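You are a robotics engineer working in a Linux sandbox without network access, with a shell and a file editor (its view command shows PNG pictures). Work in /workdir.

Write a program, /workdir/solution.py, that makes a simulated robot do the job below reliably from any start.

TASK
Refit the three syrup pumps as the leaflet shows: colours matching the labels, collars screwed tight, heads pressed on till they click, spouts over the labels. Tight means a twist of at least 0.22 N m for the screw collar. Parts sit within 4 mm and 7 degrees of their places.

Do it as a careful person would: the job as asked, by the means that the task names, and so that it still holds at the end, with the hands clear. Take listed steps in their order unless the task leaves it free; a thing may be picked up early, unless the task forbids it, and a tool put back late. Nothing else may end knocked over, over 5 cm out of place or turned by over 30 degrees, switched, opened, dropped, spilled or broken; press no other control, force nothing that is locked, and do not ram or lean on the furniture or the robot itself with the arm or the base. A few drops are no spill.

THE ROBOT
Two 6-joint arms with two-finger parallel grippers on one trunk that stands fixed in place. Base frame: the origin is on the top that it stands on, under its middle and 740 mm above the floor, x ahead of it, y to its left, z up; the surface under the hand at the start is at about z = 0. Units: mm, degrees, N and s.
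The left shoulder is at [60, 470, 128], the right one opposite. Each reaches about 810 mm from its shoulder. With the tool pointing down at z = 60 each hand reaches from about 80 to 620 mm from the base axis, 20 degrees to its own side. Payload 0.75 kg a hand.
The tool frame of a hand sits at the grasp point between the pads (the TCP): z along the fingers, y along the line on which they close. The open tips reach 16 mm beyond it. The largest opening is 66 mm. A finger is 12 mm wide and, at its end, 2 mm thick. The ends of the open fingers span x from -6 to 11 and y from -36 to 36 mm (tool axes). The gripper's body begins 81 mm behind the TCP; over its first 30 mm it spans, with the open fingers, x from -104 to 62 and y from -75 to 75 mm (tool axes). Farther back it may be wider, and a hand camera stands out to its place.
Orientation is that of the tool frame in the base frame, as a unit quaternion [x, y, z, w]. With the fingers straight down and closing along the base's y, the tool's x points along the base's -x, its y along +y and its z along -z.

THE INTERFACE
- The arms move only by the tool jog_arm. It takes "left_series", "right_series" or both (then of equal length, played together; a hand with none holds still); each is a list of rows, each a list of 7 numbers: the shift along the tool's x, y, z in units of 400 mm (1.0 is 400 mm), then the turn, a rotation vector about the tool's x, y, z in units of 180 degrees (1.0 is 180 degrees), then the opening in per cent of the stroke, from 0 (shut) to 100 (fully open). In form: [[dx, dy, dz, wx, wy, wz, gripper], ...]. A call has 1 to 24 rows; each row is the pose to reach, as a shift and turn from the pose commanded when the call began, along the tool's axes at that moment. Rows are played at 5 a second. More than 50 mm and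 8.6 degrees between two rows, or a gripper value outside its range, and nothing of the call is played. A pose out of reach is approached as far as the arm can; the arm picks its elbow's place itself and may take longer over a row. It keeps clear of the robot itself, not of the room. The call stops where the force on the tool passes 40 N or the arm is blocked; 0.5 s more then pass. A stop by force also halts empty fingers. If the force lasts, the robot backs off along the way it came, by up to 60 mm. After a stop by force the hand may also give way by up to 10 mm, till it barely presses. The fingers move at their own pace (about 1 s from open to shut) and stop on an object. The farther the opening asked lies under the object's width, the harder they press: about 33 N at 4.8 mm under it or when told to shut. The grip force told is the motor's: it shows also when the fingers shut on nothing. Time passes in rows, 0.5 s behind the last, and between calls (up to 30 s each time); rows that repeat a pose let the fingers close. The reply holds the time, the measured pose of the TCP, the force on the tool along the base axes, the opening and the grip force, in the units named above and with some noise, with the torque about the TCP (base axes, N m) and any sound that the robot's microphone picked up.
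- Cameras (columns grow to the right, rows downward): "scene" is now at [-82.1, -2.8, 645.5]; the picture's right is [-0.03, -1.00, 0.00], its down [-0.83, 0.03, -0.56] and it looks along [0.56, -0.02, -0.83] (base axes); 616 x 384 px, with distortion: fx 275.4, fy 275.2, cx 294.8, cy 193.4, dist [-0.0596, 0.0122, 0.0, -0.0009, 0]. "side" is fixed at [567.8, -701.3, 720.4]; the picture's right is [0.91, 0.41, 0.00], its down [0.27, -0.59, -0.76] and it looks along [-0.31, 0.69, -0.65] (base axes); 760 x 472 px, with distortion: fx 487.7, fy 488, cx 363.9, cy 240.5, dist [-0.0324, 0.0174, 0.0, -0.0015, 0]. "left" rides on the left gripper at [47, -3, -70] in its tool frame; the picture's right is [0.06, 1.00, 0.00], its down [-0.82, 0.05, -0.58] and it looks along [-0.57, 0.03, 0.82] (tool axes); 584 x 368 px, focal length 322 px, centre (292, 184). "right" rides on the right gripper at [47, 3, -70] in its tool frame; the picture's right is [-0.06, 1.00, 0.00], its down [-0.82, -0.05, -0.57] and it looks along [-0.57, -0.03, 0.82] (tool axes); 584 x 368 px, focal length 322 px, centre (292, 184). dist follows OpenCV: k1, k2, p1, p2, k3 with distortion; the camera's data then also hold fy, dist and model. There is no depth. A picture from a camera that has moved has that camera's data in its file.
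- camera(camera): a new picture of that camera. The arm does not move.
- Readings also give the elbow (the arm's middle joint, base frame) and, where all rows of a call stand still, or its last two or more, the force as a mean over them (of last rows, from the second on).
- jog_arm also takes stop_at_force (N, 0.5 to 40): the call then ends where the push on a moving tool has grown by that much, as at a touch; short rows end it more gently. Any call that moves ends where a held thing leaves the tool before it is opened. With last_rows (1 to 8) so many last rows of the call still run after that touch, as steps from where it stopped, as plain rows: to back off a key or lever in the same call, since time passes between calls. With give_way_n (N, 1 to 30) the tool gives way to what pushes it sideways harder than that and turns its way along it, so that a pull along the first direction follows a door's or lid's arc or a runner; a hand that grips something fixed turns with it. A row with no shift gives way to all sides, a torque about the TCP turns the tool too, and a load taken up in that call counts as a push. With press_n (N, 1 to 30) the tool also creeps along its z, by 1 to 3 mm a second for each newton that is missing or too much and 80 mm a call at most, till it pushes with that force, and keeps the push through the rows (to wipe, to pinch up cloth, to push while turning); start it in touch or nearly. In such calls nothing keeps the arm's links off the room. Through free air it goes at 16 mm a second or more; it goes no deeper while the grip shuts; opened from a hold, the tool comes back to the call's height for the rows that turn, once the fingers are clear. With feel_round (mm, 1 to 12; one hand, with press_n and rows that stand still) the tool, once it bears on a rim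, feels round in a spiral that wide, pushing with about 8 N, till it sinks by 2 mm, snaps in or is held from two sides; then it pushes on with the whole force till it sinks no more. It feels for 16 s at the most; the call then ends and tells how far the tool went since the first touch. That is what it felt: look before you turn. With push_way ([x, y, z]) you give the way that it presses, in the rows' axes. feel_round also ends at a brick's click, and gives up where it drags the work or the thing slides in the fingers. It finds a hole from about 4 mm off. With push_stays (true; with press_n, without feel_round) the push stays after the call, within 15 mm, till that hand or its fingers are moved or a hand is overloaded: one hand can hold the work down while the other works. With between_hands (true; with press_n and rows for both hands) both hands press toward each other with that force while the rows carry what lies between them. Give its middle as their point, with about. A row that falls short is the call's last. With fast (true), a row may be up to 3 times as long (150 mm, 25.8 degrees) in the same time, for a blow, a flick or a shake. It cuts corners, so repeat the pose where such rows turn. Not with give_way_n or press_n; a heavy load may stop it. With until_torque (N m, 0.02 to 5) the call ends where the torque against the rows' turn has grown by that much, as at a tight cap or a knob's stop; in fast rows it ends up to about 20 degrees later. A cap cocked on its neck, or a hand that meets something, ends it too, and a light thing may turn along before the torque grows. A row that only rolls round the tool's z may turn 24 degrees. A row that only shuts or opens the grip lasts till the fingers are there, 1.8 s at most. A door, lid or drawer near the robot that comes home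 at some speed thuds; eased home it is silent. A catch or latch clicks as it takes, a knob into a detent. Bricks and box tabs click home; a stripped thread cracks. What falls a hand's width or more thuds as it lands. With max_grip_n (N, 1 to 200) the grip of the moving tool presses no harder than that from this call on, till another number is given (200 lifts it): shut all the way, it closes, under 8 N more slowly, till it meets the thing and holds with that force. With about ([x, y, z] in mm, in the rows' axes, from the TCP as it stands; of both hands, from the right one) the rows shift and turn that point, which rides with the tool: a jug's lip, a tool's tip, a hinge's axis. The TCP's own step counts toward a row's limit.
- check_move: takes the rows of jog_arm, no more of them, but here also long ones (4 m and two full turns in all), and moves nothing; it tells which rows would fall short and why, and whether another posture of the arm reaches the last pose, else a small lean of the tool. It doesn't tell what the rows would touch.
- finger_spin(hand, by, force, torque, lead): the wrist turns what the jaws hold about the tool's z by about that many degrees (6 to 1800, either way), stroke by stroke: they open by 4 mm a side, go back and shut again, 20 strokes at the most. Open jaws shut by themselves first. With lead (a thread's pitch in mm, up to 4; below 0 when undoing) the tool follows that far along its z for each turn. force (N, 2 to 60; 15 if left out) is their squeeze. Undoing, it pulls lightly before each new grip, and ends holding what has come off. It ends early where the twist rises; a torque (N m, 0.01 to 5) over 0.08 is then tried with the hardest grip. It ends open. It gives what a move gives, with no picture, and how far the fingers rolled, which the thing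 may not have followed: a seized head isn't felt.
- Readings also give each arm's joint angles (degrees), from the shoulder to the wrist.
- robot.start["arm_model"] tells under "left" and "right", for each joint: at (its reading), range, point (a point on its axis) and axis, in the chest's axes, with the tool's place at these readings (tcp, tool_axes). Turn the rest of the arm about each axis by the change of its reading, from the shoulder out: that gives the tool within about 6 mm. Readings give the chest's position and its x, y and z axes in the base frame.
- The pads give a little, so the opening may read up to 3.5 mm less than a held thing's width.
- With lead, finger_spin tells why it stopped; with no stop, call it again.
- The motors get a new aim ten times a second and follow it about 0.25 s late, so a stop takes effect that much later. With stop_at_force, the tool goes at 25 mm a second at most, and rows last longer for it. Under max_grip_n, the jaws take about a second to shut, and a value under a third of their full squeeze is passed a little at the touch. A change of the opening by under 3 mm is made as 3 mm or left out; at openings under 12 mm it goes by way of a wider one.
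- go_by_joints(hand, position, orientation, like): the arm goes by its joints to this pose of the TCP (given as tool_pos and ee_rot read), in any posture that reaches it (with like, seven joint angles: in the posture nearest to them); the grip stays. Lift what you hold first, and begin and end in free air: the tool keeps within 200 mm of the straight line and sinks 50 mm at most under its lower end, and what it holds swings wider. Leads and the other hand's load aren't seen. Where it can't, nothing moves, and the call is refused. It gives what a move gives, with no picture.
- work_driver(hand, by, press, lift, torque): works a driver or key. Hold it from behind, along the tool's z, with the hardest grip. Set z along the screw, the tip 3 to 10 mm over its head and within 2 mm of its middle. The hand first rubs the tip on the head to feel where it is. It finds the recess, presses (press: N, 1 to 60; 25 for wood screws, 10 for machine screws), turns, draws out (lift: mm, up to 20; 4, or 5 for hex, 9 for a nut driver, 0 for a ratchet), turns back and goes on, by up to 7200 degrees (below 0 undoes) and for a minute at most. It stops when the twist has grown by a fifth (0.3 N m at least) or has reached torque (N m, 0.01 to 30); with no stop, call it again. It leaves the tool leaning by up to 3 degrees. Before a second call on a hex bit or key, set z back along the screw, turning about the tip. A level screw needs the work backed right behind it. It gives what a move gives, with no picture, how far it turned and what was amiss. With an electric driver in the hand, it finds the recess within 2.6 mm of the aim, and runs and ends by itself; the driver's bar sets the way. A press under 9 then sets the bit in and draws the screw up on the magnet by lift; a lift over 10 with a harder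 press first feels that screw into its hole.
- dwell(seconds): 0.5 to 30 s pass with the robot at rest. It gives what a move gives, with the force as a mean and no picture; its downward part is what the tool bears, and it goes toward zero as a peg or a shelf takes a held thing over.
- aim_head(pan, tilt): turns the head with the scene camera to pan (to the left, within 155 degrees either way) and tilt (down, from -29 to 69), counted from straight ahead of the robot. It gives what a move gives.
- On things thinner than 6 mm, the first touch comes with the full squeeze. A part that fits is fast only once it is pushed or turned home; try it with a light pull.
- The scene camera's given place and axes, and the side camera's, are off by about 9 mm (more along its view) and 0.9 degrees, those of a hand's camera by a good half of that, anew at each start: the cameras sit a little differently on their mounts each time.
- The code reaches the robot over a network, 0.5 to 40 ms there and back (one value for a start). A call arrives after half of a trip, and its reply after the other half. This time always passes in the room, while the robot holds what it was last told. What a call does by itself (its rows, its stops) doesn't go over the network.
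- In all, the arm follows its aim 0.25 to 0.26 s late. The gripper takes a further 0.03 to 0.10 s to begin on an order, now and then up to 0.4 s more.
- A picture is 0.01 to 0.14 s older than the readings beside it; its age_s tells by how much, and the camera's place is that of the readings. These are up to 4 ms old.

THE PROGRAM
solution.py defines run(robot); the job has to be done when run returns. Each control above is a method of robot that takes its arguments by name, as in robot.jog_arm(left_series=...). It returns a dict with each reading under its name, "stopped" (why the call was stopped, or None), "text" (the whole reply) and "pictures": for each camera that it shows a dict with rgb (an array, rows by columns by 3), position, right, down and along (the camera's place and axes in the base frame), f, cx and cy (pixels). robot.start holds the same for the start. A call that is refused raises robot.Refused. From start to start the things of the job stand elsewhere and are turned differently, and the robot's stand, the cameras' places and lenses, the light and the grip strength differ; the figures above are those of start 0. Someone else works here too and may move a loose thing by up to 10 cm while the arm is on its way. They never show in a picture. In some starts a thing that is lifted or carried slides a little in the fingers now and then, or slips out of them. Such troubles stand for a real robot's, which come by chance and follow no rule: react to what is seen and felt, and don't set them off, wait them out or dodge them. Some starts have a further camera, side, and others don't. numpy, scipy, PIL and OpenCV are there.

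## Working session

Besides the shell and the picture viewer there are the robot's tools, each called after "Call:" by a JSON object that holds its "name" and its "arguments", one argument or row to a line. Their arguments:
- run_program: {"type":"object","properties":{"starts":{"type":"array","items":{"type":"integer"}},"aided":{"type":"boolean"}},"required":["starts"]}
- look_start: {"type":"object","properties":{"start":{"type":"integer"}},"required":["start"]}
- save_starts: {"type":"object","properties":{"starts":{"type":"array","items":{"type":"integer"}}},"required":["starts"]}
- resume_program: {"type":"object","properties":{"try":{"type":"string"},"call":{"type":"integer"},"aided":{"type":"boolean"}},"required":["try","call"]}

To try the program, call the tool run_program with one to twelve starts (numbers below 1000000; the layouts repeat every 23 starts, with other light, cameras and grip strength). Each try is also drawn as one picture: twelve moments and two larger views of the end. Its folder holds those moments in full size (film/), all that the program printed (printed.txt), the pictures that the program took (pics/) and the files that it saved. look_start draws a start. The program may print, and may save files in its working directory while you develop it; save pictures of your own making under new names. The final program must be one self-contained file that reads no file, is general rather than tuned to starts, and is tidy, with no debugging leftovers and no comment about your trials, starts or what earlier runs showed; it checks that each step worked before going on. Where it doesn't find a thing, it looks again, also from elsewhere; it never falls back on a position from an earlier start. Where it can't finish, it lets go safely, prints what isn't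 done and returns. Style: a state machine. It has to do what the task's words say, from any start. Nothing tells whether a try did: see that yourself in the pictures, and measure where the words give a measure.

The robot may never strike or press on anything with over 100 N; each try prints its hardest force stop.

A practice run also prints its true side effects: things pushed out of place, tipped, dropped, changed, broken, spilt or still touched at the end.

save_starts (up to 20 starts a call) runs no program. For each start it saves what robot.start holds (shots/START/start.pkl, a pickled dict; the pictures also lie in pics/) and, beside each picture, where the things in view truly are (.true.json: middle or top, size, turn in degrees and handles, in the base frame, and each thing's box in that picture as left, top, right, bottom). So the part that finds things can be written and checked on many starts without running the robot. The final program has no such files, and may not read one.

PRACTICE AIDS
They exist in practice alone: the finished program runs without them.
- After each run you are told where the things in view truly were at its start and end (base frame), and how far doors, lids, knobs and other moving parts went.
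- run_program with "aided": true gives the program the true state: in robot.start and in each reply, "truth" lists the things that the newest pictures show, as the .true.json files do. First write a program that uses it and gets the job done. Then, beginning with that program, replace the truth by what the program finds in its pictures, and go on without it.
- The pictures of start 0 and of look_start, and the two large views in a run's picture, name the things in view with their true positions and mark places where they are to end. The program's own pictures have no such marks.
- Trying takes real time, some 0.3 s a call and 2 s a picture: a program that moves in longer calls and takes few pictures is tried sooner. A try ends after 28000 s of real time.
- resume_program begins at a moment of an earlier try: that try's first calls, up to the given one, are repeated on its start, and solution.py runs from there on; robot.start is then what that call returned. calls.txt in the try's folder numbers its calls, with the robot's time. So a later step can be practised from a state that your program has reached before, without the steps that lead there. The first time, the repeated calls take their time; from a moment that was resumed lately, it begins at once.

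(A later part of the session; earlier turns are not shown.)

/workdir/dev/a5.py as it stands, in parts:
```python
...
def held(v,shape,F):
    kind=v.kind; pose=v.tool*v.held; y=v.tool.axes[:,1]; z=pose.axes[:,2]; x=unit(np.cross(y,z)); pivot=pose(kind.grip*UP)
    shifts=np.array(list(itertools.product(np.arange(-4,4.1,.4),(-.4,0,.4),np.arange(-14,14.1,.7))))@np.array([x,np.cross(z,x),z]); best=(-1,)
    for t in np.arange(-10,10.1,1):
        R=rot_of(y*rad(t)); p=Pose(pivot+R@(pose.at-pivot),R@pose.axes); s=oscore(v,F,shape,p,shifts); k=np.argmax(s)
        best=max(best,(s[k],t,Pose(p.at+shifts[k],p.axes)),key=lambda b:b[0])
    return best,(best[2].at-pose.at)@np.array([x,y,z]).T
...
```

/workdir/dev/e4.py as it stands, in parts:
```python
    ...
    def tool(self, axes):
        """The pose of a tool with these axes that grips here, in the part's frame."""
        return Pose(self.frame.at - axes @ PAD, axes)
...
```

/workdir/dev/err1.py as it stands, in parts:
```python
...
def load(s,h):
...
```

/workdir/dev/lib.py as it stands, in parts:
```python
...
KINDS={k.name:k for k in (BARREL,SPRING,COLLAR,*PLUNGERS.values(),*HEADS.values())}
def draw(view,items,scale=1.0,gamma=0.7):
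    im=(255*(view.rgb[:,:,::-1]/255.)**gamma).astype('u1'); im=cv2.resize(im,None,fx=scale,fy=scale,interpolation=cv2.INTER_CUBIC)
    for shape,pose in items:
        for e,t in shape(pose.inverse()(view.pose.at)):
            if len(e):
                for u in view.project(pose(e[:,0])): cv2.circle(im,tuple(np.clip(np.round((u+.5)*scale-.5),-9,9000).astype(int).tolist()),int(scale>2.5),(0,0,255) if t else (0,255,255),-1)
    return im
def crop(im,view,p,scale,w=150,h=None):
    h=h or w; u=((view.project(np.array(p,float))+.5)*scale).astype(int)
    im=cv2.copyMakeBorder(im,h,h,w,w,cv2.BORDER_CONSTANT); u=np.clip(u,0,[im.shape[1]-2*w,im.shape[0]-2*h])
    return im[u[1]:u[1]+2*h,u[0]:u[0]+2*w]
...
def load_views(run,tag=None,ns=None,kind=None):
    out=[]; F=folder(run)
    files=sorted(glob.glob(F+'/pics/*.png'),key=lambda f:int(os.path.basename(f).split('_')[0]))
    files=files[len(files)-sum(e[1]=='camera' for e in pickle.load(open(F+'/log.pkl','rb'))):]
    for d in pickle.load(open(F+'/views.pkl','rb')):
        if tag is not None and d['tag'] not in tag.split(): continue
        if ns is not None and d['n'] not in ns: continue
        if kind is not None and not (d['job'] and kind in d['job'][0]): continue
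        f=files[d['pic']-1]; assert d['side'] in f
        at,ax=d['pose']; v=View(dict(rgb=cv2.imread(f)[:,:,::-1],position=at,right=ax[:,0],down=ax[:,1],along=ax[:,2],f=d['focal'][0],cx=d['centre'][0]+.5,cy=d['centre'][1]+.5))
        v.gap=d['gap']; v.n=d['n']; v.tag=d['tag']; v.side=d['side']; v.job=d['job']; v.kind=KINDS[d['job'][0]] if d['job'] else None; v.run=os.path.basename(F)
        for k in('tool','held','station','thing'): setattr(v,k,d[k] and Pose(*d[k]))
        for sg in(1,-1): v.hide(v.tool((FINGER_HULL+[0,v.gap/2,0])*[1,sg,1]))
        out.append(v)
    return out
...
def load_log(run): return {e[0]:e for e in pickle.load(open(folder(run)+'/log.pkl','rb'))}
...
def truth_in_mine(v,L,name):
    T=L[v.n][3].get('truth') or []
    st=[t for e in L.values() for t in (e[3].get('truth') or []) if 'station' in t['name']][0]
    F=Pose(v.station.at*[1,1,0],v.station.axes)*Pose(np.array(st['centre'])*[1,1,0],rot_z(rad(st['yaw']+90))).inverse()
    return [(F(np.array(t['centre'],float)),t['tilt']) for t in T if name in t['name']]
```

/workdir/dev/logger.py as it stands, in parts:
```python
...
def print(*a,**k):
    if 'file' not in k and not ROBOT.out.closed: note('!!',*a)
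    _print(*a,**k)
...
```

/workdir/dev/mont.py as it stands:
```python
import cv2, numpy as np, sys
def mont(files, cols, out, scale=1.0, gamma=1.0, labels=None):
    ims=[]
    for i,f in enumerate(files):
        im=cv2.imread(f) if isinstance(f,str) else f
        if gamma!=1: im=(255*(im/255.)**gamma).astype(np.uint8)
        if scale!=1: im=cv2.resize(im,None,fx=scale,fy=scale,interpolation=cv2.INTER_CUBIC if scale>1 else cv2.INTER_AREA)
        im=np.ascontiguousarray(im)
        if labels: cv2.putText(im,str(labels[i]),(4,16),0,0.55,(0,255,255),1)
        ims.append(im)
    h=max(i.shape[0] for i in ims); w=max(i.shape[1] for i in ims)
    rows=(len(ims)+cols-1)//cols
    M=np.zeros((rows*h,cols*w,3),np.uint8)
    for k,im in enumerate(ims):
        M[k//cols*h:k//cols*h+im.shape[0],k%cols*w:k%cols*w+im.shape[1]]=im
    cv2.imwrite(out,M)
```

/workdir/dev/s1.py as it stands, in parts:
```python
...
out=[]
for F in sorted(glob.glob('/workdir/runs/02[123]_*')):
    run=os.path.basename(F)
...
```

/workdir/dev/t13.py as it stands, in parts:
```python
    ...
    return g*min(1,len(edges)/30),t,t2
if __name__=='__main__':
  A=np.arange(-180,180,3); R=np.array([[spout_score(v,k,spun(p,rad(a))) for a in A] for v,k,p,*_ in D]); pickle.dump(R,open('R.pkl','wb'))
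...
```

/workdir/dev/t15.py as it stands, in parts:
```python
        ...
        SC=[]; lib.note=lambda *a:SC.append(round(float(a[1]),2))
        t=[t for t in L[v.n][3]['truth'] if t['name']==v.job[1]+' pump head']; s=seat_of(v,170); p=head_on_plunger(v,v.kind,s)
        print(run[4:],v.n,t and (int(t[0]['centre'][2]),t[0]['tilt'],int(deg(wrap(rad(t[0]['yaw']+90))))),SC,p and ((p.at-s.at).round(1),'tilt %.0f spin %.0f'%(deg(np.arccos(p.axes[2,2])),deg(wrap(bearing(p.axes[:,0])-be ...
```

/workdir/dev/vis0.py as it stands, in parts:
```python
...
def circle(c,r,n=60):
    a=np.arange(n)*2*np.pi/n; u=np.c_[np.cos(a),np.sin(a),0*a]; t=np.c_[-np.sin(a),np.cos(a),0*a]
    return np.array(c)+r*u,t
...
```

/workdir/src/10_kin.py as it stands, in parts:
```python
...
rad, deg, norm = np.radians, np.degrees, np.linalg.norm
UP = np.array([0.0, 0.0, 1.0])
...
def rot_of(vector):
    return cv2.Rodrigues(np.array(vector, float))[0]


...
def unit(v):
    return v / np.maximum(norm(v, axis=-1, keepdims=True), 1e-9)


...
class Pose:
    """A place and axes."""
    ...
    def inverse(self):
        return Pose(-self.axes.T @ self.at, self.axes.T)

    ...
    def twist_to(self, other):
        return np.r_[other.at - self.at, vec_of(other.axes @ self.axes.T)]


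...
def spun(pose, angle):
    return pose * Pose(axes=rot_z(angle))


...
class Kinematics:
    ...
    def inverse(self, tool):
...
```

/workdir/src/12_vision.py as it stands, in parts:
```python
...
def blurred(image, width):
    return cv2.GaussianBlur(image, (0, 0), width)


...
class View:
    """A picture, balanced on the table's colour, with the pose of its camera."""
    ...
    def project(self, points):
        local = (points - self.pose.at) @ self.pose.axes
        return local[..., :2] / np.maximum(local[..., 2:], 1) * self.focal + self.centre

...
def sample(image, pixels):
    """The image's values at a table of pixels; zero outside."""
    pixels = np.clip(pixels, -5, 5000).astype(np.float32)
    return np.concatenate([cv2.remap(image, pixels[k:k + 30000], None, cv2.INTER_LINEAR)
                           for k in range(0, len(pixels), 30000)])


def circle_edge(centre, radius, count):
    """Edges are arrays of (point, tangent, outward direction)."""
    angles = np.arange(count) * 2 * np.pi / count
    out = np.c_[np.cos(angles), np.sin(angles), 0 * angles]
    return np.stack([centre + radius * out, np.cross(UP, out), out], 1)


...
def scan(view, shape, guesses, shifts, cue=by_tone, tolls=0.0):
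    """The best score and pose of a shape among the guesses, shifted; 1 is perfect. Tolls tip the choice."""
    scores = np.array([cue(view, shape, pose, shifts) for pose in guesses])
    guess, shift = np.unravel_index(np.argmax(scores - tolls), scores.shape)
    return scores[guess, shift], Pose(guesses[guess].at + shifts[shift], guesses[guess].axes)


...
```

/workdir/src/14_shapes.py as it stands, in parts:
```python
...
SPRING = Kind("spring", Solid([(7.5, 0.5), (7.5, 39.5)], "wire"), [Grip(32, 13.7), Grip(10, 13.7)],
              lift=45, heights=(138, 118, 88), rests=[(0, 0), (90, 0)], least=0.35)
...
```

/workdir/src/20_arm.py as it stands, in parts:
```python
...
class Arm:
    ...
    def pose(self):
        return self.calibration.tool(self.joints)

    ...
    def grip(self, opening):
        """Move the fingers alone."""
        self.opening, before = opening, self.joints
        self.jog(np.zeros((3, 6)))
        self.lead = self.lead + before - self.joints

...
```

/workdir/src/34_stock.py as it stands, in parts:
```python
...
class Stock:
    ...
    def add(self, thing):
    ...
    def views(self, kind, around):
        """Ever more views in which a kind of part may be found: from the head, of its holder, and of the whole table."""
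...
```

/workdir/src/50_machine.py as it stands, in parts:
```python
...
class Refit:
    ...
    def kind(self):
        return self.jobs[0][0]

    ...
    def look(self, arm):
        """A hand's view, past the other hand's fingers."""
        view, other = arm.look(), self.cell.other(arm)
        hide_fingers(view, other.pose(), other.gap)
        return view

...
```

```bash
cd /workdir/dev && cat > s2.py <<'EOF'
from lib import *
O=[o for o in pickle.load(open('s1.pkl','rb')) if o['tag']=='carry']
sel=[o for o in O if o['run'].startswith('023')]
keep=[]
for run in sorted({o['run'] for o in O}):
    for v in load_views(run,ns=[o['n'] for o in O if o['run']==run]):
        keep.append(dict(run=run,n=v.n,rgb=v.rgb,pose=(v.pose.at,v.pose.axes),tool=(v.tool.at,v.tool.axes),held=(v.held.at,v.held.axes),focal=v.focal,centre=v.centre,gap=v.gap,job=v.job))
pickle.dump(keep,open('s2.pkl','wb'))
EOF
python3 s2.py; cat > s3.py <<'EOF'
from lib import *
def mk(d):
    at,ax=d['pose']; v=View(dict(rgb=d['rgb'],position=at,right=ax[:,0],down=ax[:,1],along=ax[:,2],f=d['focal'][0],cx=d['centre'][0]+.5,cy=d['centre'][1]+.5))
    v.tool=Pose(*d['tool']); v.held=Pose(*d['held']); v.run=d['run']; v.n=d['n']; v.job=d['job']; return v
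if __name__=='__main__':
    K=[d for d in pickle.load(open('s2.pkl','rb')) if d['run'].startswith('023')]
    ims=[]
    for d in K[:24]:
        v=mk(d); p=v.tool*v.held; s=2.6
        im=draw(v,[],s); 
        for z in (0.5,39.5):
            for u in v.project(p(circle_edge(z*UP,7.5,24)[:,0])): cv2.circle(im,tuple(np.round((u+.5)*s-.5).astype(int).tolist()),1,(0,0,255),-1)
        im=crop(im,v,p(22*UP),s,105,150).copy(); cv2.putText(im,v.run[9:]+' %d'%v.n,(5,20),0,.6,(255,255,0)); ims.append(im)
    mont(ims,6,'m1.png')
EOF
python3 s3.py
```

```text
(no output)
```

View /workdir/dev/m1.png

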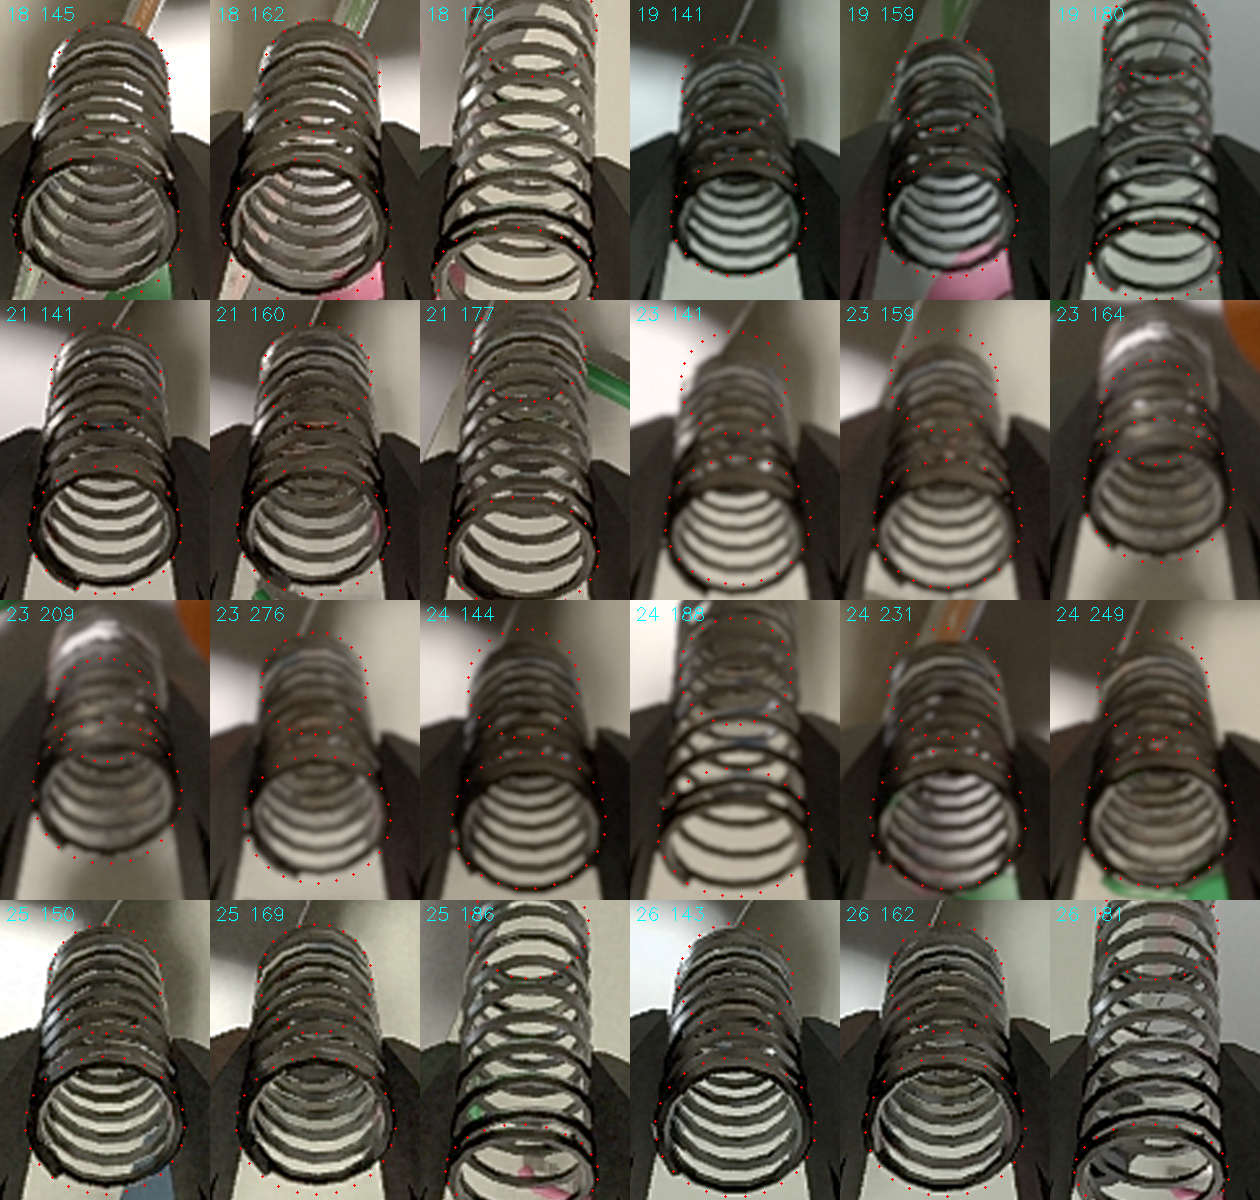

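```bash
cd /workdir/dev && cat > s4.py <<'EOF'
from s3 import *
K={(d['run'][9:],d['n']):d for d in pickle.load(open('s2.pkl','rb')) if d['run'].startswith('023')}
ims=[]
for k in [('18',179),('25',186),('21',177),('26',181)]:
    v=mk(K[k]); p=v.tool*v.held; s=5
    im=draw(v,[],s)
    eye=p.inverse()(v.pose.at); o=unit(eye*[1,1,0]); sd=np.cross(UP,o)
    for z in range(0,41,5):
        u=v.project(p(z*UP+7*o)); u=np.round((u+.5)*s-.5).astype(int); cv2.circle(im,u.tolist(),2,(0,0,255),-1); cv2.putText(im,str(z),(u+[6,4]).tolist(),0,.45,(0,0,255))
    ims.append(crop(im,v,p(24*UP),s,160,420).copy())
mont(ims,4,'m1.png')
EOF
python3 s4.py
```

```text
(no output)
```

View /workdir/dev/m1.png

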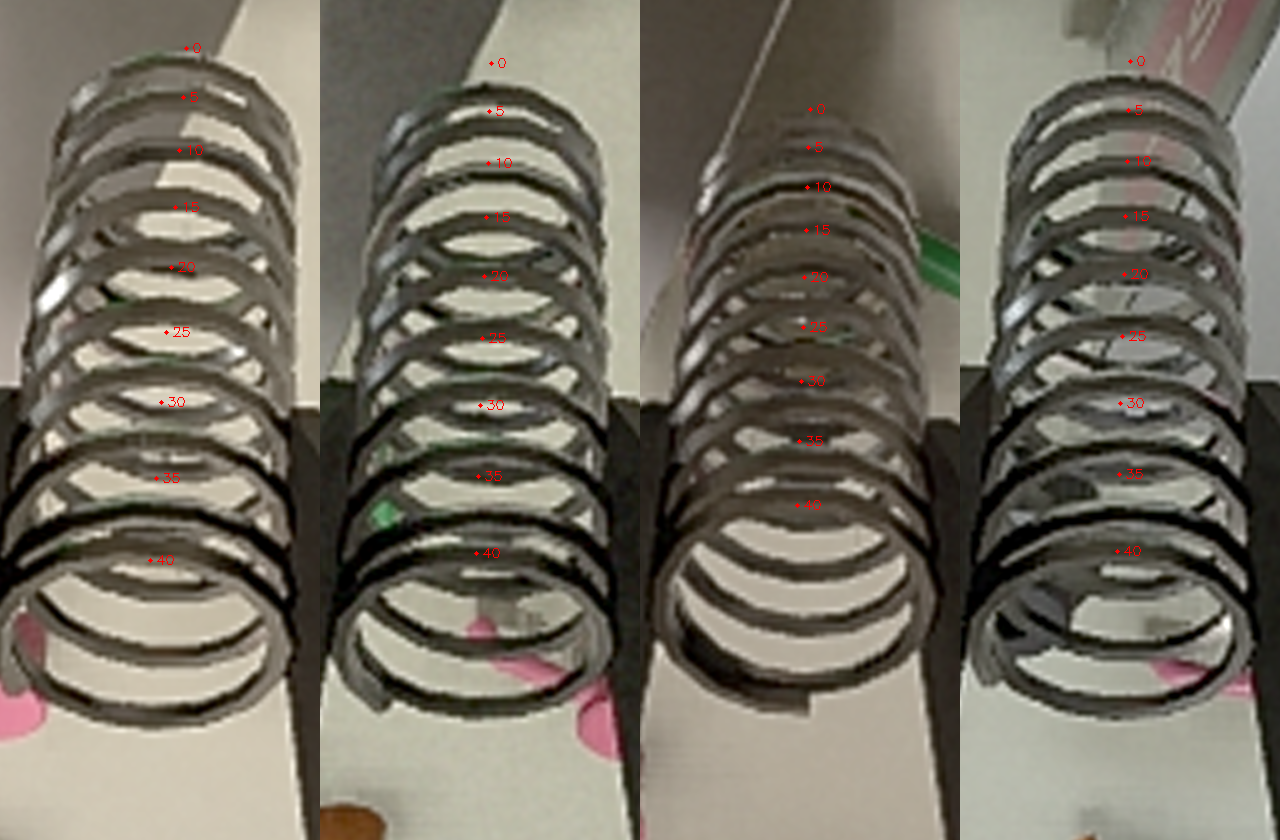

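```bash
cd /workdir/dev && cat > s5.py <<'EOF'
from lib import *
for F in sorted(glob.glob('/workdir/runs/02[123]_*')):
    run=os.path.basename(F)
    if not os.path.exists(F+'/views.pkl'): continue
    try: D=pickle.load(open(F+'/views.pkl','rb')); L=load_log(run)
    except Exception as e: continue
    st=[t for e in L.values() for t in (e[3].get('truth') or []) if 'station' in t['name']]
    if not st: continue
    seen=set()
    for d in D:
        if d['tag'] not in('carry','insert') or not d['held']: continue
        class v: pass
        v.n=d['n']; v.station=Pose(*d['station']); kind=KINDS[d['job'][0]]
        tool=Pose(*d['tool']); p=tool*Pose(*d['held'])
        T=truth_in_mine(v,L,kind.name.replace(' head',' pump head'))
        c=p([18,0,11] if kind.shape.spout else kind.shape.middle)
        if not T: continue
        t=min(T,key=lambda t:norm(t[0]-c)); e=(t[0]-c)
        k=(d['job'],d['tag']); new=k not in seen; seen.add(k)
        if new and norm(e)>3.6 and norm(e)<40: print(run,d['n'],d['tag'],d['job'],'world',e.round(1),'tool',(e@tool.axes).round(1),'tilt',int(deg(np.arccos(p.axes[2,2]))),t[1],'lean',int(deg(np.arccos(-tool.axes[2,2]))))
EOF
python3 s5.py
```

```text
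021_start10 77 carry ('barrel', 'orange') world [ 0.1 -0.9 -4.3] tool [-0.9 -0.4  4.3] tilt 0 0 lean 0
021_start11 94 carry ('barrel', 'orange') world [ 0.4 -0.3 -4.5] tool [-0.1  0.3  4.5] tilt 0 0 lean 4
021_start11 114 carry ('barrel', 'green') world [ 0.4 -0.9 -4.1] tool [-0.2  0.1  4.2] tilt 0 0 lean 9
021_start6 95 carry ('barrel', 'green') world [ 0.5 -0.9 -3.9] tool [-0.7  0.1  3.9] tilt 0 1 lean 3
021_start9 117 carry ('barrel', 'green') world [ 2.3 -4.4 -2.7] tool [-4.4  0.6  3.5] tilt 0 4 lean 10
022_start12 102 carry ('barrel', 'green') world [-0.2 -1.1 -4. ] tool [-0.3 -0.6  4.1] tilt 0 1 lean 10
022_start12 124 carry ('barrel', 'pink') world [ 0.3 -1.8 -3.5] tool [-0.1 -0.4  3.9] tilt 0 0 lean 24
022_start13 102 carry ('barrel', 'green') world [-0.1  0.  -4. ] tool [ 0.7 -0.1  3.9] tilt 0 1 lean 9
022_start13 123 carry ('barrel', 'pink') world [ 0.1 -2.1 -3.4] tool [-0.4 -0.7  3.9] tilt 0 1 lean 24
022_start13 538 carry ('pink head', 'pink') world [34.2 -7.3  0.6] tool [33.6  1.  -9.5] tilt 0 1 lean 14
022_start13 540 insert ('pink head', 'pink') world [35.  -7.1 -0.6] tool [34.5  1.2 -9.1] tilt 0 0 lean 15
022_start14 201 carry ('orange plunger', 'orange') world [-0.3 -1.3 -3.5] tool [-1.2 -0.7  3.4] tilt 0 1 lean 0
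022_start15 103 carry ('barrel', 'green') world [ 0.7 -1.4 -4.1] tool [-0.9  0.2  4.3] tilt 0 1 lean 9
022_start16 80 carry ('barrel', 'orange') world [ 0.1 -0.5 -5.3] tool [-0.5 -0.1  5.3] tilt 0 0 lean 0
022_start16 101 carry ('barrel', 'green') world [-0.1 -1.4 -5.4] tool [-0.8 -0.6  5.5] tilt 0 0 lean 4
022_start17 102 carry ('barrel', 'green') world [ 0.3 -1.1 -4.1] tool [-0.8 -0.   4.1] tilt 0 1 lean 4
022_start17 104 insert ('barrel', 'green') world [ 0.4 -0.5 -3.6] tool [-0.3  0.2  3.7] tilt 0 0 lean 4
022_start17 281 carry ('orange plunger', 'orange') world [-1.4  2.9 -3.5] tool [3.7 0.2 2.9] tilt 1 1 lean 8
023_start19 98 carry ('barrel', 'green') world [ 0.6  0.3 -3.7] tool [0.4 0.6 3.7] tilt 0 0 lean 4
023_start19 182 insert ('spring', 'pink') world [-1.8  3.   0.9] tool [ 2.9 -0.6 -2. ] tilt 0 0 lean 20
023_start19 204 carry ('orange plunger', 'orange') world [-0.5 -0.9 -4.1] tool [-0.6 -0.9  4.1] tilt 0 1 lean 0
023_start23 79 carry ('barrel', 'orange') world [-0.2 -1.  -3.5] tool [-0.8 -0.7  3.5] tilt 0 0 lean 0
023_start23 119 carry ('barrel', 'pink') world [ 0.3 -1.3 -4. ] tool [ 0.5 -0.2  4.2] tilt 0 0 lean 24
023_start24 101 carry ('barrel', 'green') world [-0.2  0.2 -4. ] tool [ 0.9 -0.1  3.9] tilt 0 1 lean 9
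023_start25 120 carry ('barrel', 'pink') world [12.5 -8.1 -2.2] tool [-9.9  8.6  7.4] tilt 1 18 lean 25
023_start25 129 insert ('barrel', 'pink') world [ 13.2 -34.1   7.5] tool [-36.4   0.4   8.4] tilt 0 45 lean 24
023_start26 102 carry ('barrel', 'green') world [-0.2 -1.1 -3.7] tool [-0.3 -0.6  3.9] tilt 0 0 lean 10
023_start27 79 carry ('barrel', 'orange') world [-0.2 -0.2 -4.6] tool [-0.1 -0.3  4.6] tilt 0 2 lean 0
023_start27 100 carry ('barrel', 'green') world [ 1.5 -1.1 -3.7] tool [-1.3  1.   3.8] tilt 0 1 lean 4
023_start27 266 carry ('orange plunger', 'orange') world [ 0.2 -2.1 -4.4] tool [-2.  -0.9  4.4] tilt 0 1 lean 0
023_start27 268 insert ('orange plunger', 'orange') world [ 0.3 -1.8 -3.5] tool [-1.7 -0.6  3.5] tilt 0 1 lean 0
023_start28 220 carry ('orange plunger', 'orange') world [ 0.2 -1.5 -5.2] tool [-0.6 -0.5  5.3] tilt 0 1 lean 9
023_start29 77 carry ('barrel', 'orange') world [ 0.7 -0.7 -4.1] tool [-0.9  0.4  4.1] tilt 0 0 lean 0
023_start29 98 carry ('barrel', 'green') world [ 0.6 -0.3 -5.4] tool [-0.1  0.5  5.4] tilt 0 1 lean 4
023_start36 99 carry ('barrel', 'green') world [-0.8  1.4 -3.4] tool [ 2.1 -0.2  3.1] tilt 0 3 lean 9
023_start36 221 carry ('orange plunger', 'orange') world [ 0.6 -2.4 -7.1] tool [-2.5 -0.6  7.1] tilt 0 1 lean 1
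023_start36 237 carry ('green plunger', 'green') world [ 0.9 -1.4 -3.8] tool [-1.3  0.4  3.9] tilt 0 0 lean 4
023_start39 79 carry ('barrel', 'orange') world [ 0.5 -1.  -3.5] tool [-1.1  0.1  3.5] tilt 0 0 lean 0
023_start39 218 carry ('orange plunger', 'orange') world [ 0.7 -2.2 -7.1] tool [-2.4 -0.   7.1] tilt 0 1 lean 0
```

```bash
cd /workdir/dev && cat > s6.py <<'EOF'
from lib import *
def detail(v):
    if 'detail' not in v.tones:
        g=v.shade.mean(2); d=blurred(g,0.6)-blurred(g,2.5)
        v.tones['detail']=(d/np.sqrt(blurred(d*d,4)+1e-5)).astype(np.float32)
    return v.tones['detail']
def as_before(before,pose0):
    eye=pose0.inverse()(before.pose.at)
    pts=np.vstack([circle_edge(z*UP,6.6,48) for z in np.arange(0.5,40,0.5)])
    rays=eye-pts[:,0]; facing=np.sum(unit(rays*[1,1,0])*pts[:,2],1)
    top=pts[:,0]+rays*(40-pts[:,0,2:])/rays[:,2:]
    P=pts[(facing>0.35)|((facing<-0.35)&(norm(top[:,:2],axis=1)<6.6)),0][::2]
    ref=sample(detail(before),before.project(pose0(P))[None])[0]; ref=unit(ref-ref.mean())
    def cue(view,shape,pose,shifts):
        return unit(sample(detail(view),view.project(pose(P)+shifts[:,None])))@ref
    return cue
def track(view,cue,pose):
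    gripped=pose*SPRING.grip.frame
    side,up=view.tool.axes[:,1],gripped.axes[:,2]; across=unit(np.cross(side,up)); axes=np.array([across,np.cross(up,across),up])
    pivot,tilts=Pose(gripped.at),np.arange(-21,21.1,1)
    guesses=[pivot*Pose(axes=rot_of(side*rad(t)))*pivot.inverse()*pose for t in tilts]
    shifts=np.array(list(itertools.product(np.arange(-1.5,1.6,0.5),(0,),np.arange(-7,7.1,0.35))))
    tolls=0.015*shifts[:,0]**2+0.003*np.hypot(2,tilts[:,None])+0.02*np.log1p(shifts[:,2]**2)
    return scan(view,None,guesses,shifts@axes,cue,tolls)
if __name__=='__main__':
  for run in sys.argv[1:]:
    V=[v for v in load_views(run,'carry insert',kind='spring') if v.held]; L=load_log(run); lastn=-99
    for v in V:
        opened=any(L[k][1]=='jog_arm' and L[k][2].get(v.side+'_series',[[0]*7])[-1][6]>5 for k in range(max(lastn,1),v.n))
        lastn=v.n
        if opened: held=v.held; cue=as_before(v,v.tool*held); print()
        t0=time.time(); s,p=track(v,cue,v.tool*held); held=v.tool.inverse()*p
        T=truth_in_mine(v,L,'spring'); c=p(SPRING.shape.middle); t=min(T,key=lambda t:norm(t[0]-c))
        print(run[9:],v.n,v.tag[0],'%.2f'%s,'tilt %.0f/%d'%(deg(np.arccos(p.axes[2,2])),t[1]),((t[0]-c)@v.tool.axes).round(1),end=' | ')
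EOF
time python3 s6.py 023_start23 023_start24 023_start25 023_start27 023_start36 021_start9
```

```text
23 141 c 1.00 tilt 0/1 [-2.   0.9  0.4] | 23 143 i 0.48 tilt 2/1 [-0.8 -0.1 -1.6] | 
23 159 c 0.99 tilt 1/1 [-0.8  0.1 -0.1] | 23 161 i 0.49 tilt 12/12 [-0.7 -0.  -3.3] | 23 164 c 0.38 tilt 14/14 [-0.3 -0.7 -2.9] | 23 166 i 0.35 tilt 14/14 [-0.8 -0.4 -3. ] | 23 171 i 0.31 tilt 13/13 [-0.   0.  -3.3] | 23 176 i 0.38 tilt 14/14 [-0.  -0.3 -3.2] | 23 181 i 0.38 tilt 14/14 [-0.4 -0.6 -2.6] | 23 186 i 0.33 tilt 13/13 [ 0.3 -0.5 -3.2] | 23 191 i 0.32 tilt 14/14 [-0.1 -0.7 -2.8] | 23 196 i 0.33 tilt 13/13 [-0.3 -0.5 -3.6] | 23 201 i 0.32 tilt 13/13 [-0.5  0.1 -3.5] | 23 209 c 0.43 tilt 14/14 [ 0.3  0.3 -2.5] | 23 211 i 0.34 tilt 13/13 [-1.   0.2 -2.9] | 23 217 i 0.37 tilt 14/14 [-0.8 -0.4 -3. ] | 23 221 i 0.37 tilt 12/12 [-0.6 -0.5 -2.7] | 23 227 i 0.33 tilt 12/12 [-0.8  0.1 -3.5] | 23 232 i 0.33 tilt 13/13 [-0.  -0.1 -2.9] | 23 236 i 0.32 tilt 13/13 [-1.1  0.1 -3.3] | 23 240 i 0.40 tilt 14/14 [-0.3  0.4 -3.4] | 23 245 i 0.43 tilt 27/27 [-1.3 -0.1 -1.9] | 
23 276 c 1.00 tilt 0/1 [-0.   0.1  0.9] | 23 278 i 0.55 tilt 1/3 [ 0.1 -0.7 -0.1] | 23 282 i 0.54 tilt 8/7 [ 0.3 -0.3  0.2] | 
24 144 c 0.99 tilt 1/1 [ 0.3 -0.5 -0.5] | 24 146 i 0.56 tilt 2/1 [ 0.5  0.7 -1.5] | 24 150 i 0.35 tilt 7/6 [ 0.4 -0.1 -2.6] | 24 156 i 0.29 tilt 17/13 [-1.4  0.5  3.9] | 24 160 i 0.26 tilt 12/9 [-1.7  0.1  4.3] | 24 165 i 0.18 tilt 21/15 [-1.3  0.7  4.9] | 24 171 i 0.22 tilt 26/21 [-1.4  0.6  4.2] | 24 176 i 0.15 tilt 27/23 [-0.9  0.3  4.9] | 24 181 i 0.15 tilt 25/22 [-1.9  0.   3.8] | 24 188 c 0.35 tilt 13/16 [-0.1  0.5  3.3] | 24 190 i 0.16 tilt 27/23 [-1.7 -0.1  3.8] | 24 195 i 0.10 tilt 28/25 [-1.  -0.   3.2] | 24 201 i 0.13 tilt 28/29 [-1.   0.2  1.5] | 24 205 i 0.11 tilt 30/30 [-1.1  0.2  1.8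] | 
24 231 c 1.00 tilt 0/1 [-0.4  0.2 -0.7] | 24 233 i 0.66 tilt 1/1 [-0.6 -0.3 -0. ] | 
24 249 c 1.00 tilt 0/0 [ 0.1  0.6 -0.5] | 24 251 i 0.58 tilt 3/3 [-1.2 -0.5  0.2] | 
25 150 c 1.00 tilt 1/1 [ 0.3  1.  -0.3] | 25 152 i 0.69 tilt 1/1 [ 0.9  0.5 -0.3] | 
25 169 c 1.00 tilt 1/1 [0.  0.5 0.2] | 25 171 i 0.68 tilt 0/0 [0.8 0.3 0.8] | 
25 186 c 1.00 tilt 1/1 [-0.5 -0.2  0.3] | 25 188 i 0.54 tilt 2/1 [ 0.2 -0.1  0.7] | 25 193 i 0.39 tilt 6/4 [-0.5  0.3  0.5] | 25 198 i 0.36 tilt 9/6 [-0.9  0.6  1.6] | 25 205 i 0.25 tilt 3/1 [-1.5  0.2  2.8] | 25 211 i 0.34 tilt 8/6 [-1.8 -0.1  2.2] | 25 217 i 0.26 tilt 14/11 [-2.   0.1  2.6] | 25 224 i 0.27 tilt 13/10 [-1.8  0.3  3.2] | 25 231 i 0.28 tilt 13/10 [-2.   0.5  2.7] | 
27 143 c 1.00 tilt 1/0 [ 1.5 -0.2 -0.8] | 27 145 i 0.73 tilt 0/0 [ 0.6  0.2 -0.6] | 27 150 i 0.42 tilt 6/6 [ 0.9  0.2 -0. ] | 27 155 i 0.48 tilt 5/6 [ 1.3  0.5 -0.7] | 
27 172 c 1.00 tilt 1/1 [-3.2  0.6 -0.6] | 27 174 i 0.49 tilt 3/4 [-2.3  0.5 -0.1] | 
27 190 c 1.00 tilt 1/1 [ 0.1  1.2 -0.6] | 27 192 i 0.79 tilt 1/1 [ 0.7  0.  -0.9] | 27 198 i 0.56 tilt 5/6 [ 1.7  0.4 -1.4] | 27 203 i 0.56 tilt 4/5 [ 1.5 -0.4 -2.2] | 27 208 i 0.76 tilt 6/6 [ 0.7 -0.3 -0.9] | 
36 143 c 1.00 tilt 1/1 [ 1.3  0.4 -0.3] | 36 145 i 0.77 tilt 1/1 [ 0.2  0.2 -0.3] | 
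36 162 c 0.99 tilt 1/0 [0.6 0.6 0.2] | 36 164 i 0.66 tilt 0/0 [ 1.2 -0.3  0.6] | 
36 180 c 1.00 tilt 1/1 [-0.3 -0.3 -0.3] | 36 182 i 0.77 tilt 2/2 [ 1.2 -0.1 -0.9] | 36 188 i 0.59 tilt 0/3 [ 2.3 -0.7 -1.6] | 
9 300 c 1.00 tilt 1/1 [ 0.2 -0.4  0.2] | 9 302 i 0.50 tilt 3/3 [ 0.   0.2 -1.2] | 
9 345 c 1.00 tilt 1/1 [-0.1 -0.5 -0.8] | 9 347 i 0.77 tilt 2/2 [ 0.4 -0.8 -0.4] | 9 353 i 0.69 tilt 7/7 [ 0.7  0.4 -0.8] | 
9 426 c 1.00 tilt 1/1 [-0.5 -0.2  1.8] | 9 428 i 0.78 tilt 0/1 [ 1.  -0.9  1.1] | 9 434 i 0.52 tilt 2/1 [ 0.9 -0.4 -0.2] | 
real	0m54.035s
user	0m52.154s
sys	0m3.673s
```

```bash
cd /workdir/dev && cat > s7.py <<'EOF'
from s6 import *
from s3 import mk
def helix(hand=1,r=6.7):
    t=np.arange(0,10,1/30); a=2*np.pi*t*hand
    return np.c_[r*np.cos(a),r*np.sin(a),np.interp(t,[0,1,9,10],[.65,1.95,38.05,39.35])]
def by_coils(H):
    def cue(view,shape,pose,shifts):
        return np.max([-sample(detail(view),view.project(spun(pose,a)(H)+shifts[:,None])).mean(1) for a in np.arange(8)*np.pi/4],0)
    return cue
def track2(view,cue,pose):
    gripped=pose*SPRING.grip.frame
    side,up=view.tool.axes[:,1],gripped.axes[:,2]; across=unit(np.cross(side,up)); axes=np.array([across,np.cross(up,across),up])
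    pivot,tilts=Pose(gripped.at),np.arange(-15,15.1,1)
    guesses=[pivot*Pose(axes=rot_of(side*rad(t)))*pivot.inverse()*pose for t in tilts]
    shifts=np.array(list(itertools.product(np.arange(-2,2.1,0.5),(0,),np.arange(-4,4.1,0.5))))
    tolls=0.005*shifts[:,0]**2+0.001*np.hypot(2,tilts[:,None])+0.005*np.log1p(shifts[:,2]**2)
    return scan(view,None,guesses,shifts@axes,cue,tolls)
if __name__=='__main__':
    K=[d for d in pickle.load(open('s2.pkl','rb')) if d['run'].startswith('023')]; ims=[]
    for d in K[:24]:
        v=mk(d); p=v.tool*v.held; print(v.run[9:],v.n,end=' ')
        for hand in(1,-1):
            s,q=track2(v,by_coils(helix(hand)),p); tw=p.twist_to(q)
            print('%.2f'%s,(tw[:3]@v.tool.axes).round(1),'%.0f'%deg(tw[3:]@v.tool.axes[:,1]),end=' | ')
        print()
EOF
time python3 s7.py
```

```text
18 145 0.58 [ 1. -0. -1.] 0 | 0.52 [0.5 0.  0. ] 0 | 
18 162 0.57 [ 0.4 -0.  -1.5] -1 | 0.55 [ 0.5 -0.  -0.5] 0 | 
18 179 0.70 [ 0.5 -0.  -1.3] -1 | 0.46 [ 0.6 -0.  -1.3] 0 | 
19 141 0.50 [-0.5 -0.  -1. ] 0 | 0.41 [ 0. -0. -2.] 0 | 
19 159 0.35 [ 0.  -0.  -0.5] 0 | 0.27 [ 0.5 -0.  -1. ] 0 | 
19 180 0.73 [ 0.8 -0.  -1.9] -1 | 0.48 [ 1.4 -0.  -2.1] 0 | 
21 141 0.54 [ 0.   0.  -0.5] 0 | 0.36 [ 0.5  0.  -1.5] 0 | 
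21 160 0.45 [ 0.5 -0.  -1. ] 0 | 0.35 [0.6 0.  0.5] 1 | 
21 177 0.54 [-0.2 -0.  -1. ] -1 | 0.25 [ 0.3 -0.  -1.1] -1 | 
23 141 0.46 [-2.  0. -2.] -1 | 0.37 [-1.5  0.  -2.5] -1 | 
23 159 0.54 [-1.1  0.  -2.5] -1 | 0.46 [-1.1  0.  -2.5] -1 | 
23 164 0.28 [ 2.9 -0.  -2.9] 1 | 0.26 [ 3.  -0.  -3.4] 1 | 
23 209 0.28 [ 2.9 -0.1 -3.4] 0 | 0.26 [ 2.7 -0.1 -2.4] 1 | 
23 276 0.62 [ 0.5 -0.  -1. ] 0 | 0.53 [ 0.5 -0.  -1. ] 0 | 
24 144 0.64 [-0.   0.  -2.5] 0 | 0.53 [-0.   0.  -2.5] 0 | 
24 188 0.66 [ 8.6 -0.  -2.7] 15 | 0.50 [ 9.1 -0.  -3.2] 15 | 
24 231 0.38 [-0.5  0.  -2. ] 0 | 0.24 [-6.2 -0.   1.7] -13 | 
24 249 0.55 [ 0.   0.  -2.5] 0 | 0.43 [ 0.5  0.  -3.5] 0 | 
25 150 0.48 [ 0.5 -0.  -1. ] 0 | 0.38 [ 0.5 -0.  -1. ] 0 | 
25 169 0.60 [0.6 0.  1. ] 1 | 0.51 [ 1.1 -0.  -0.5] 1 | 
25 186 0.75 [-0.9 -0.  -0.8] -1 | 0.42 [ 0.2 -0.  -2.2] -1 | 
26 143 0.49 [ 0.  0. -1.] 0 | 0.44 [ 0.  0. -1.] 0 | 
26 162 0.52 [ 0.4  0.  -2.5] -1 | 0.47 [ 0.5  0.  -1.5] 0 | 
26 181 0.63 [-0.2 -0.  -0.5] 0 | 0.48 [ 0.4 -0.  -1.7] -1 | 
real	0m24.621s
user	0m24.468s
sys	0m0.067s
```

```bash
cd /workdir/dev && cat > s8.py <<'EOF'
from s7 import *
H=helix()
def track3(view,pose):
    gripped=pose*SPRING.grip.frame
    side,up=view.tool.axes[:,1],gripped.axes[:,2]; across=unit(np.cross(side,up)); axes=np.array([across,np.cross(up,across),up])
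    pivot,tilts=Pose(gripped.at),np.arange(-15,15.1,1.5)
    guesses=[pivot*Pose(axes=rot_of(side*rad(t)))*pivot.inverse()*pose for t in tilts]
    shifts=np.array(list(itertools.product(np.arange(-3,3.1,0.5),(0,),np.arange(-7,7.1,0.7))))
    tolls=0.015*shifts[:,0]**2+0.006*np.hypot(2,tilts[:,None])+0.02*np.log1p(shifts[:,2]**2)
    return scan(view,None,guesses,shifts@axes,by_coils(H),tolls)
for run in sys.argv[1:]:
    V=[v for v in load_views(run,'carry insert',kind='spring') if v.held]; L=load_log(run); lastn=-99
    for v in V:
        opened=any(L[k][1]=='jog_arm' and L[k][2].get(v.side+'_series',[[0]*7])[-1][6]>5 for k in range(max(lastn,1),v.n))
        lastn=v.n
        if opened: held=v.held; print('\n'+run[9:],end=': ')
        s,p=track3(v,v.tool*held); held=v.tool.inverse()*p
        T=truth_in_mine(v,L,'spring'); c=p(SPRING.shape.middle); t=min(T,key=lambda t:norm(t[0]-c))
        e=(t[0]-c)@v.tool.axes
        print('%d %.2f'%(v.n,s),'%.0f/%d'%(deg(np.arccos(p.axes[2,2])),t[1]),'%.1f %.1f'%(e[0],e[2]),end=' | ')
EOF
time python3 s8.py 023_start23 023_start24 023_start25 023_start27 023_start36 021_start9
```

```text
23: 141 0.44 1/1 -0.7 3.2 | 143 0.22 3/1 0.3 2.3 | 
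23: 159 0.53 1/1 0.2 1.3 | 161 0.16 6/12 1.0 -0.8 | 164 0.21 16/14 -0.7 0.6 | 166 0.10 17/14 -2.0 0.5 | 171 0.12 10/13 0.5 0.2 | 176 0.12 11/14 0.5 0.3 | 181 0.23 2/14 1.6 0.6 | 186 0.45 9/13 1.4 -1.6 | 191 0.41 9/14 1.1 -1.2 | 196 0.38 10/13 0.9 -2.0 | 201 0.34 9/13 0.6 -1.9 | 209 0.33 10/14 3.1 -0.5 | 211 0.40 10/13 0.2 -1.4 | 217 0.31 9/14 0.4 -1.5 | 221 0.39 11/12 0.5 -1.2 | 227 0.31 11/12 0.4 -1.6 | 232 0.38 10/13 1.1 -1.4 | 236 0.33 9/13 0.1 -1.4 | 240 0.42 9/14 0.8 -1.8 | 245 0.31 3/27 2.1 -0.7 | 
23: 276 0.61 0/1 -0.0 0.9 | 278 0.17 1/3 1.0 -0.1 | 282 0.31 7/7 0.6 -0.5 | 
24: 144 0.66 1/1 0.9 1.6 | 146 0.32 2/1 0.6 1.7 | 150 0.17 2/6 0.9 0.8 | 156 0.19 9/13 1.0 0.4 | 160 0.18 7/9 0.4 -0.0 | 165 0.21 15/15 0.3 0.2 | 171 0.23 22/21 0.1 -0.0 | 176 0.17 24/23 0.3 0.7 | 181 0.15 23/22 -0.7 -0.3 | 188 0.72 15/16 -0.6 1.6 | 190 0.20 25/23 -2.1 1.4 | 195 0.25 27/25 -0.6 0.4 | 201 0.18 32/29 -1.6 0.3 | 205 0.20 32/30 -1.9 0.7 | 
24: 231 0.37 0/1 0.1 1.4 | 233 0.25 1/1 -0.1 2.1 | 
24: 249 0.54 0/0 0.6 0.9 | 251 0.30 3/3 -0.7 1.3 | 
25: 150 0.47 1/1 -0.2 0.4 | 152 0.36 1/1 0.9 1.1 | 
25: 169 0.60 2/1 -0.3 -0.5 | 171 0.28 2/0 0.4 0.1 | 
25: 186 0.73 1/1 0.2 0.8 | 188 0.47 1/1 1.5 0.6 | 193 0.44 3/4 1.6 -0.3 | 198 0.26 3/6 3.0 -1.5 | 205 0.43 1/1 2.1 -0.6 | 211 0.41 4/6 2.5 -1.4 | 217 0.28 10/11 1.5 -0.9 | 224 0.56 10/10 2.1 -0.3 | 231 0.63 10/10 1.1 -0.1 | 
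27: 143 0.38 1/0 1.0 -0.8 | 145 0.26 0/0 0.1 -0.6 | 150 0.15 1/6 0.9 0.6 | 155 0.26 6/6 0.2 0.7 | 
27: 172 0.63 1/1 -1.2 1.4 | 174 0.22 1/4 -0.2 1.8 | 
27: 190 0.77 1/1 0.6 -0.1 | 192 0.66 1/1 1.1 -0.3 | 198 0.36 5/6 1.5 -0.2 | 203 0.43 4/5 1.3 -1.0 | 208 0.73 6/6 1.0 -0.3 | 
36: 143 0.28 1/1 1.3 0.4 | 145 0.29 1/1 0.2 0.4 | 
36: 162 0.33 1/0 0.1 0.9 | 164 0.27 1/0 0.6 2.3 | 
36: 180 0.71 1/1 0.2 -0.5 | 182 0.64 2/2 1.5 0.1 | 188 0.46 1/3 2.4 -0.9 | 
9: 300 0.18 1/1 0.7 0.9 | 302 0.17 3/3 0.5 -0.1 | 
9: 345 0.24 1/1 -0.8 1.3 | 347 0.17 1/2 -0.8 2.4 | 353 0.33 9/7 -0.4 2.0 | 
9: 426 0.72 0/1 -0.2 1.7 | 428 0.55 1/1 1.3 1.0 | 434 0.25 0/1 -0.5 1.1 | 
real	1m2.012s
user	0m55.924s
sys	0m5.854s
```

```bash
cd /workdir/dev && cat > s9.py <<'EOF'
import glob,re,numpy as np,collections
R=collections.defaultdict(list); IN=collections.defaultdict(list)
num=lambda s:np.array(re.findall(r'-?\d+\.?\d*',s),float)
for f in sorted(glob.glob('/workdir/runs/02[23]_*/notes.txt')):
    st=None; look=None
    for l in open(f):
        w=l.split()
        if len(w)<2: continue
        if w[1]=='==':
            st=w[2]
            if st=='choose' and len(w)>3: kind=w[-2]; col=w[-1]
            if st=='release': IN[kind].append(lastin)
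        if w[1]=='guide':
            x=num(l)
            if st=='carry': look=x
            elif look is not None: R[kind].append((look[1],x[1],x[2],*(x[4:6]-look[4:6]))); look=None
        if w[1]=='in': x=num(l[l.index('['):]); lastin=(round(np.hypot(*x[:2]),1),x[2])
for k,v in R.items():
    v=np.array(v); print(k,len(v),'look',np.percentile(v[:,0],[0,10,50]).round(2))
    for lo,hi in((0,.3),(.3,.4),(.4,.5),(.5,.6),(.6,1)):
        m=(v[:,1]>=lo)&(v[:,1]<hi)&(v[:,2]>35)
        if m.any(): print('   ',lo,m.sum(),'mean',v[m,3:].mean(0).round(1),'dist',np.percentile(np.hypot(*v[m,3:].T),[50,90,100]).round(1))
for k,v in IN.items(): print(k,sorted(a for a,b in v)[-8:],'z',sorted(b for a,b in v)[:3],sorted(b for a,b in v)[-6:])
EOF
python3 s9.py | sed 's/np.float64//g'
```

```text
barrel 54 look [0.7  0.8  0.88]
    0.6 29 mean [-0.1  0.2] dist [0.4 0.7 1.7]
spring 57 look [0.35 0.47 0.69]
    0.3 7 mean [-0.8  0.5] dist [2.1 2.6 3. ]
    0.4 24 mean [-0.6  0.5] dist [1.1 2.7 3.7]
    0.5 19 mean [-0.3  0.2] dist [0.4 1.2 3. ]
    0.6 7 mean [-0.3  0.5] dist [0.6 1.6 2.6]
plunger 46 look [0.59 0.66 0.84]
    0.3 2 mean [ 0.  -0.8] dist [0.8 1.3 1.4]
    0.4 14 mean [-0.2  0. ] dist [0.5 1.  1.5]
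    0.5 17 mean [-0.1  0.3] dist [0.4 1.1 1.6]
    0.6 10 mean [-0.2 -0.2] dist [0.6 0.9 1. ]
collar 45 look [0.5  0.62 0.71]
    0.4 2 mean [0.2 0.2] dist [3.2 3.3 3.4]
    0.5 6 mean [-0.4 -0.7] dist [2.4 4.  4.5]
    0.6 16 mean [-0.2 -0.5] dist [0.4 2.  3. ]
head 47 look [0.23 0.46 0.69]
    0.6 9 mean [-1.7 -0.4] dist [1.8 3.1 4.2]
barrel [(1.9), (2.1), (2.2), (2.4), (2.4), (2.4), (2.8), (3.0)] z [(-0.3), (-0.2), (-0.1)] [(3.6), (3.9), (4.1), (4.8), (10.0), (10.2)]
spring [(1.5), (1.8), (1.8), (1.9), (2.1), (3.8), (6.3), (8.0)] z [(-4.8), (-4.3), (-3.5)] [(0.4), (0.5), (1.0), (1.3), (1.3), (3.8)]
plunger [(1.4), (1.4), (1.6), (1.7), (1.8), (1.8), (2.1), (2.6)] z [(-1.2), (-0.8), (-0.1)] [(2.7), (2.8), (2.9), (2.9), (3.4), (3.6)]
collar [(2.6), (2.9), (3.1), (3.4), (3.5), (3.7), (4.2), (6.5)] z [(-1.1), (-0.3), (-0.1)] [(7.9), (8.0), (8.1), (8.6), (8.7), (9.0)]
head [(1.6), (1.7), (1.7), (1.7), (1.7), (2.0), (2.2), (2.6)] z [(-2.1), (-1.7), (-1.5)] [(2.4), (2.5), (2.6), (2.8), (3.7), (5.5)]
```

```bash
cd /workdir/dev && cat > s10.py <<'EOF'
from s7 import *
def det(v,floor,w):
    g=v.shade.mean(2); d=blurred(g,w)-g
    v.tones['detail']=(-d/np.sqrt(blurred(d*d,4)+floor**2)).astype(np.float32)
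H=helix()[::2]
def track3(view,pose,tt):
    gripped=pose*SPRING.grip.frame
    side,up=view.tool.axes[:,1],gripped.axes[:,2]; across=unit(np.cross(side,up)); axes=np.array([across,np.cross(up,across),up])
    pivot,tilts=Pose(gripped.at),np.arange(-15,15.1,1.5)
    guesses=[pivot*Pose(axes=rot_of(side*rad(t)))*pivot.inverse()*pose for t in tilts]
    shifts=np.array(list(itertools.product(np.arange(-3,3.1,0.5),(0,),np.arange(-7,7.1,0.7))))
    tolls=0.015*shifts[:,0]**2+tt*np.hypot(2,tilts[:,None])+0.02*np.log1p(shifts[:,2]**2)
    return scan(view,None,guesses,shifts@axes,by_coils(H),tolls)
O={(o['run'],o['n']):o for o in pickle.load(open('s1.pkl','rb'))}
K=[d for d in pickle.load(open('s2.pkl','rb')) if O[d['run'],d['n']]['true'][1]<3]
floor,w=float(sys.argv[1]),float(sys.argv[2]); R=[]
for i,d in enumerate(K):
    v=mk(d); p=v.tool*v.held; det(v,floor,w); row=[]
    for t in (0,8*(-1)**i):
        pv=Pose((p*SPRING.grip.frame).at); q0=pv*Pose(axes=rot_of(v.tool.axes[:,1]*rad(t)))*pv.inverse()*p
        s,q=track3(v,q0,0.008); ac=unit(np.cross(v.tool.axes[:,1],p.axes[:,2]))
        row+=[s,(q.at-p.at)@ac,(q.at-p.at)[2]]
    e=(O[d['run'],d['n']]['true'][0]-p(20*UP))@ac
    R.append(row+[e])
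R=np.array(R); print(floor,w,'score',np.percentile(R[:,0],[0,10,50]),'foot-truth',np.percentile(abs(R[:,1]-R[:,6]),[50,90,100]),'prior-truth',np.percentile(abs(R[:,6]),[50,90,100]),'perturbed',np.percentile(abs(R[:,4]-R[:,1]),[50,80,90,100]),'z',R[:,2].mean().round(1))
EOF
for a in "0.003 2.5" "0.02 2.5"; do python3 s10.py $a & done; wait; for a in "0.04 2.5" "0.015 1.5"; do python3 s10.py $a & done; wait
```

```text
0.003 2.5 score [0.27 0.35 0.55] foot-truth [0.63 1.31 1.82] prior-truth [0.64 1.46 3.14] perturbed [ 0.26  0.41  0.51 10.44] z 0.8
0.02 2.5 score [0.25 0.34 0.53] foot-truth [0.63 1.31 1.82] prior-truth [0.64 1.46 3.14] perturbed [ 0.23  0.41  0.49 10.44] z 0.8
0.04 2.5 score [0.22 0.32 0.48] foot-truth [0.63 1.31 1.82] prior-truth [0.64 1.46 3.14] perturbed [ 0.27  0.4   0.51 10.44] z 0.7
0.015 1.5 score [0.27 0.38 0.5 ] foot-truth [0.61 1.31 1.82] prior-truth [0.64 1.46 3.14] perturbed [ 0.21  0.41  0.67 10.44] z 0.9
```

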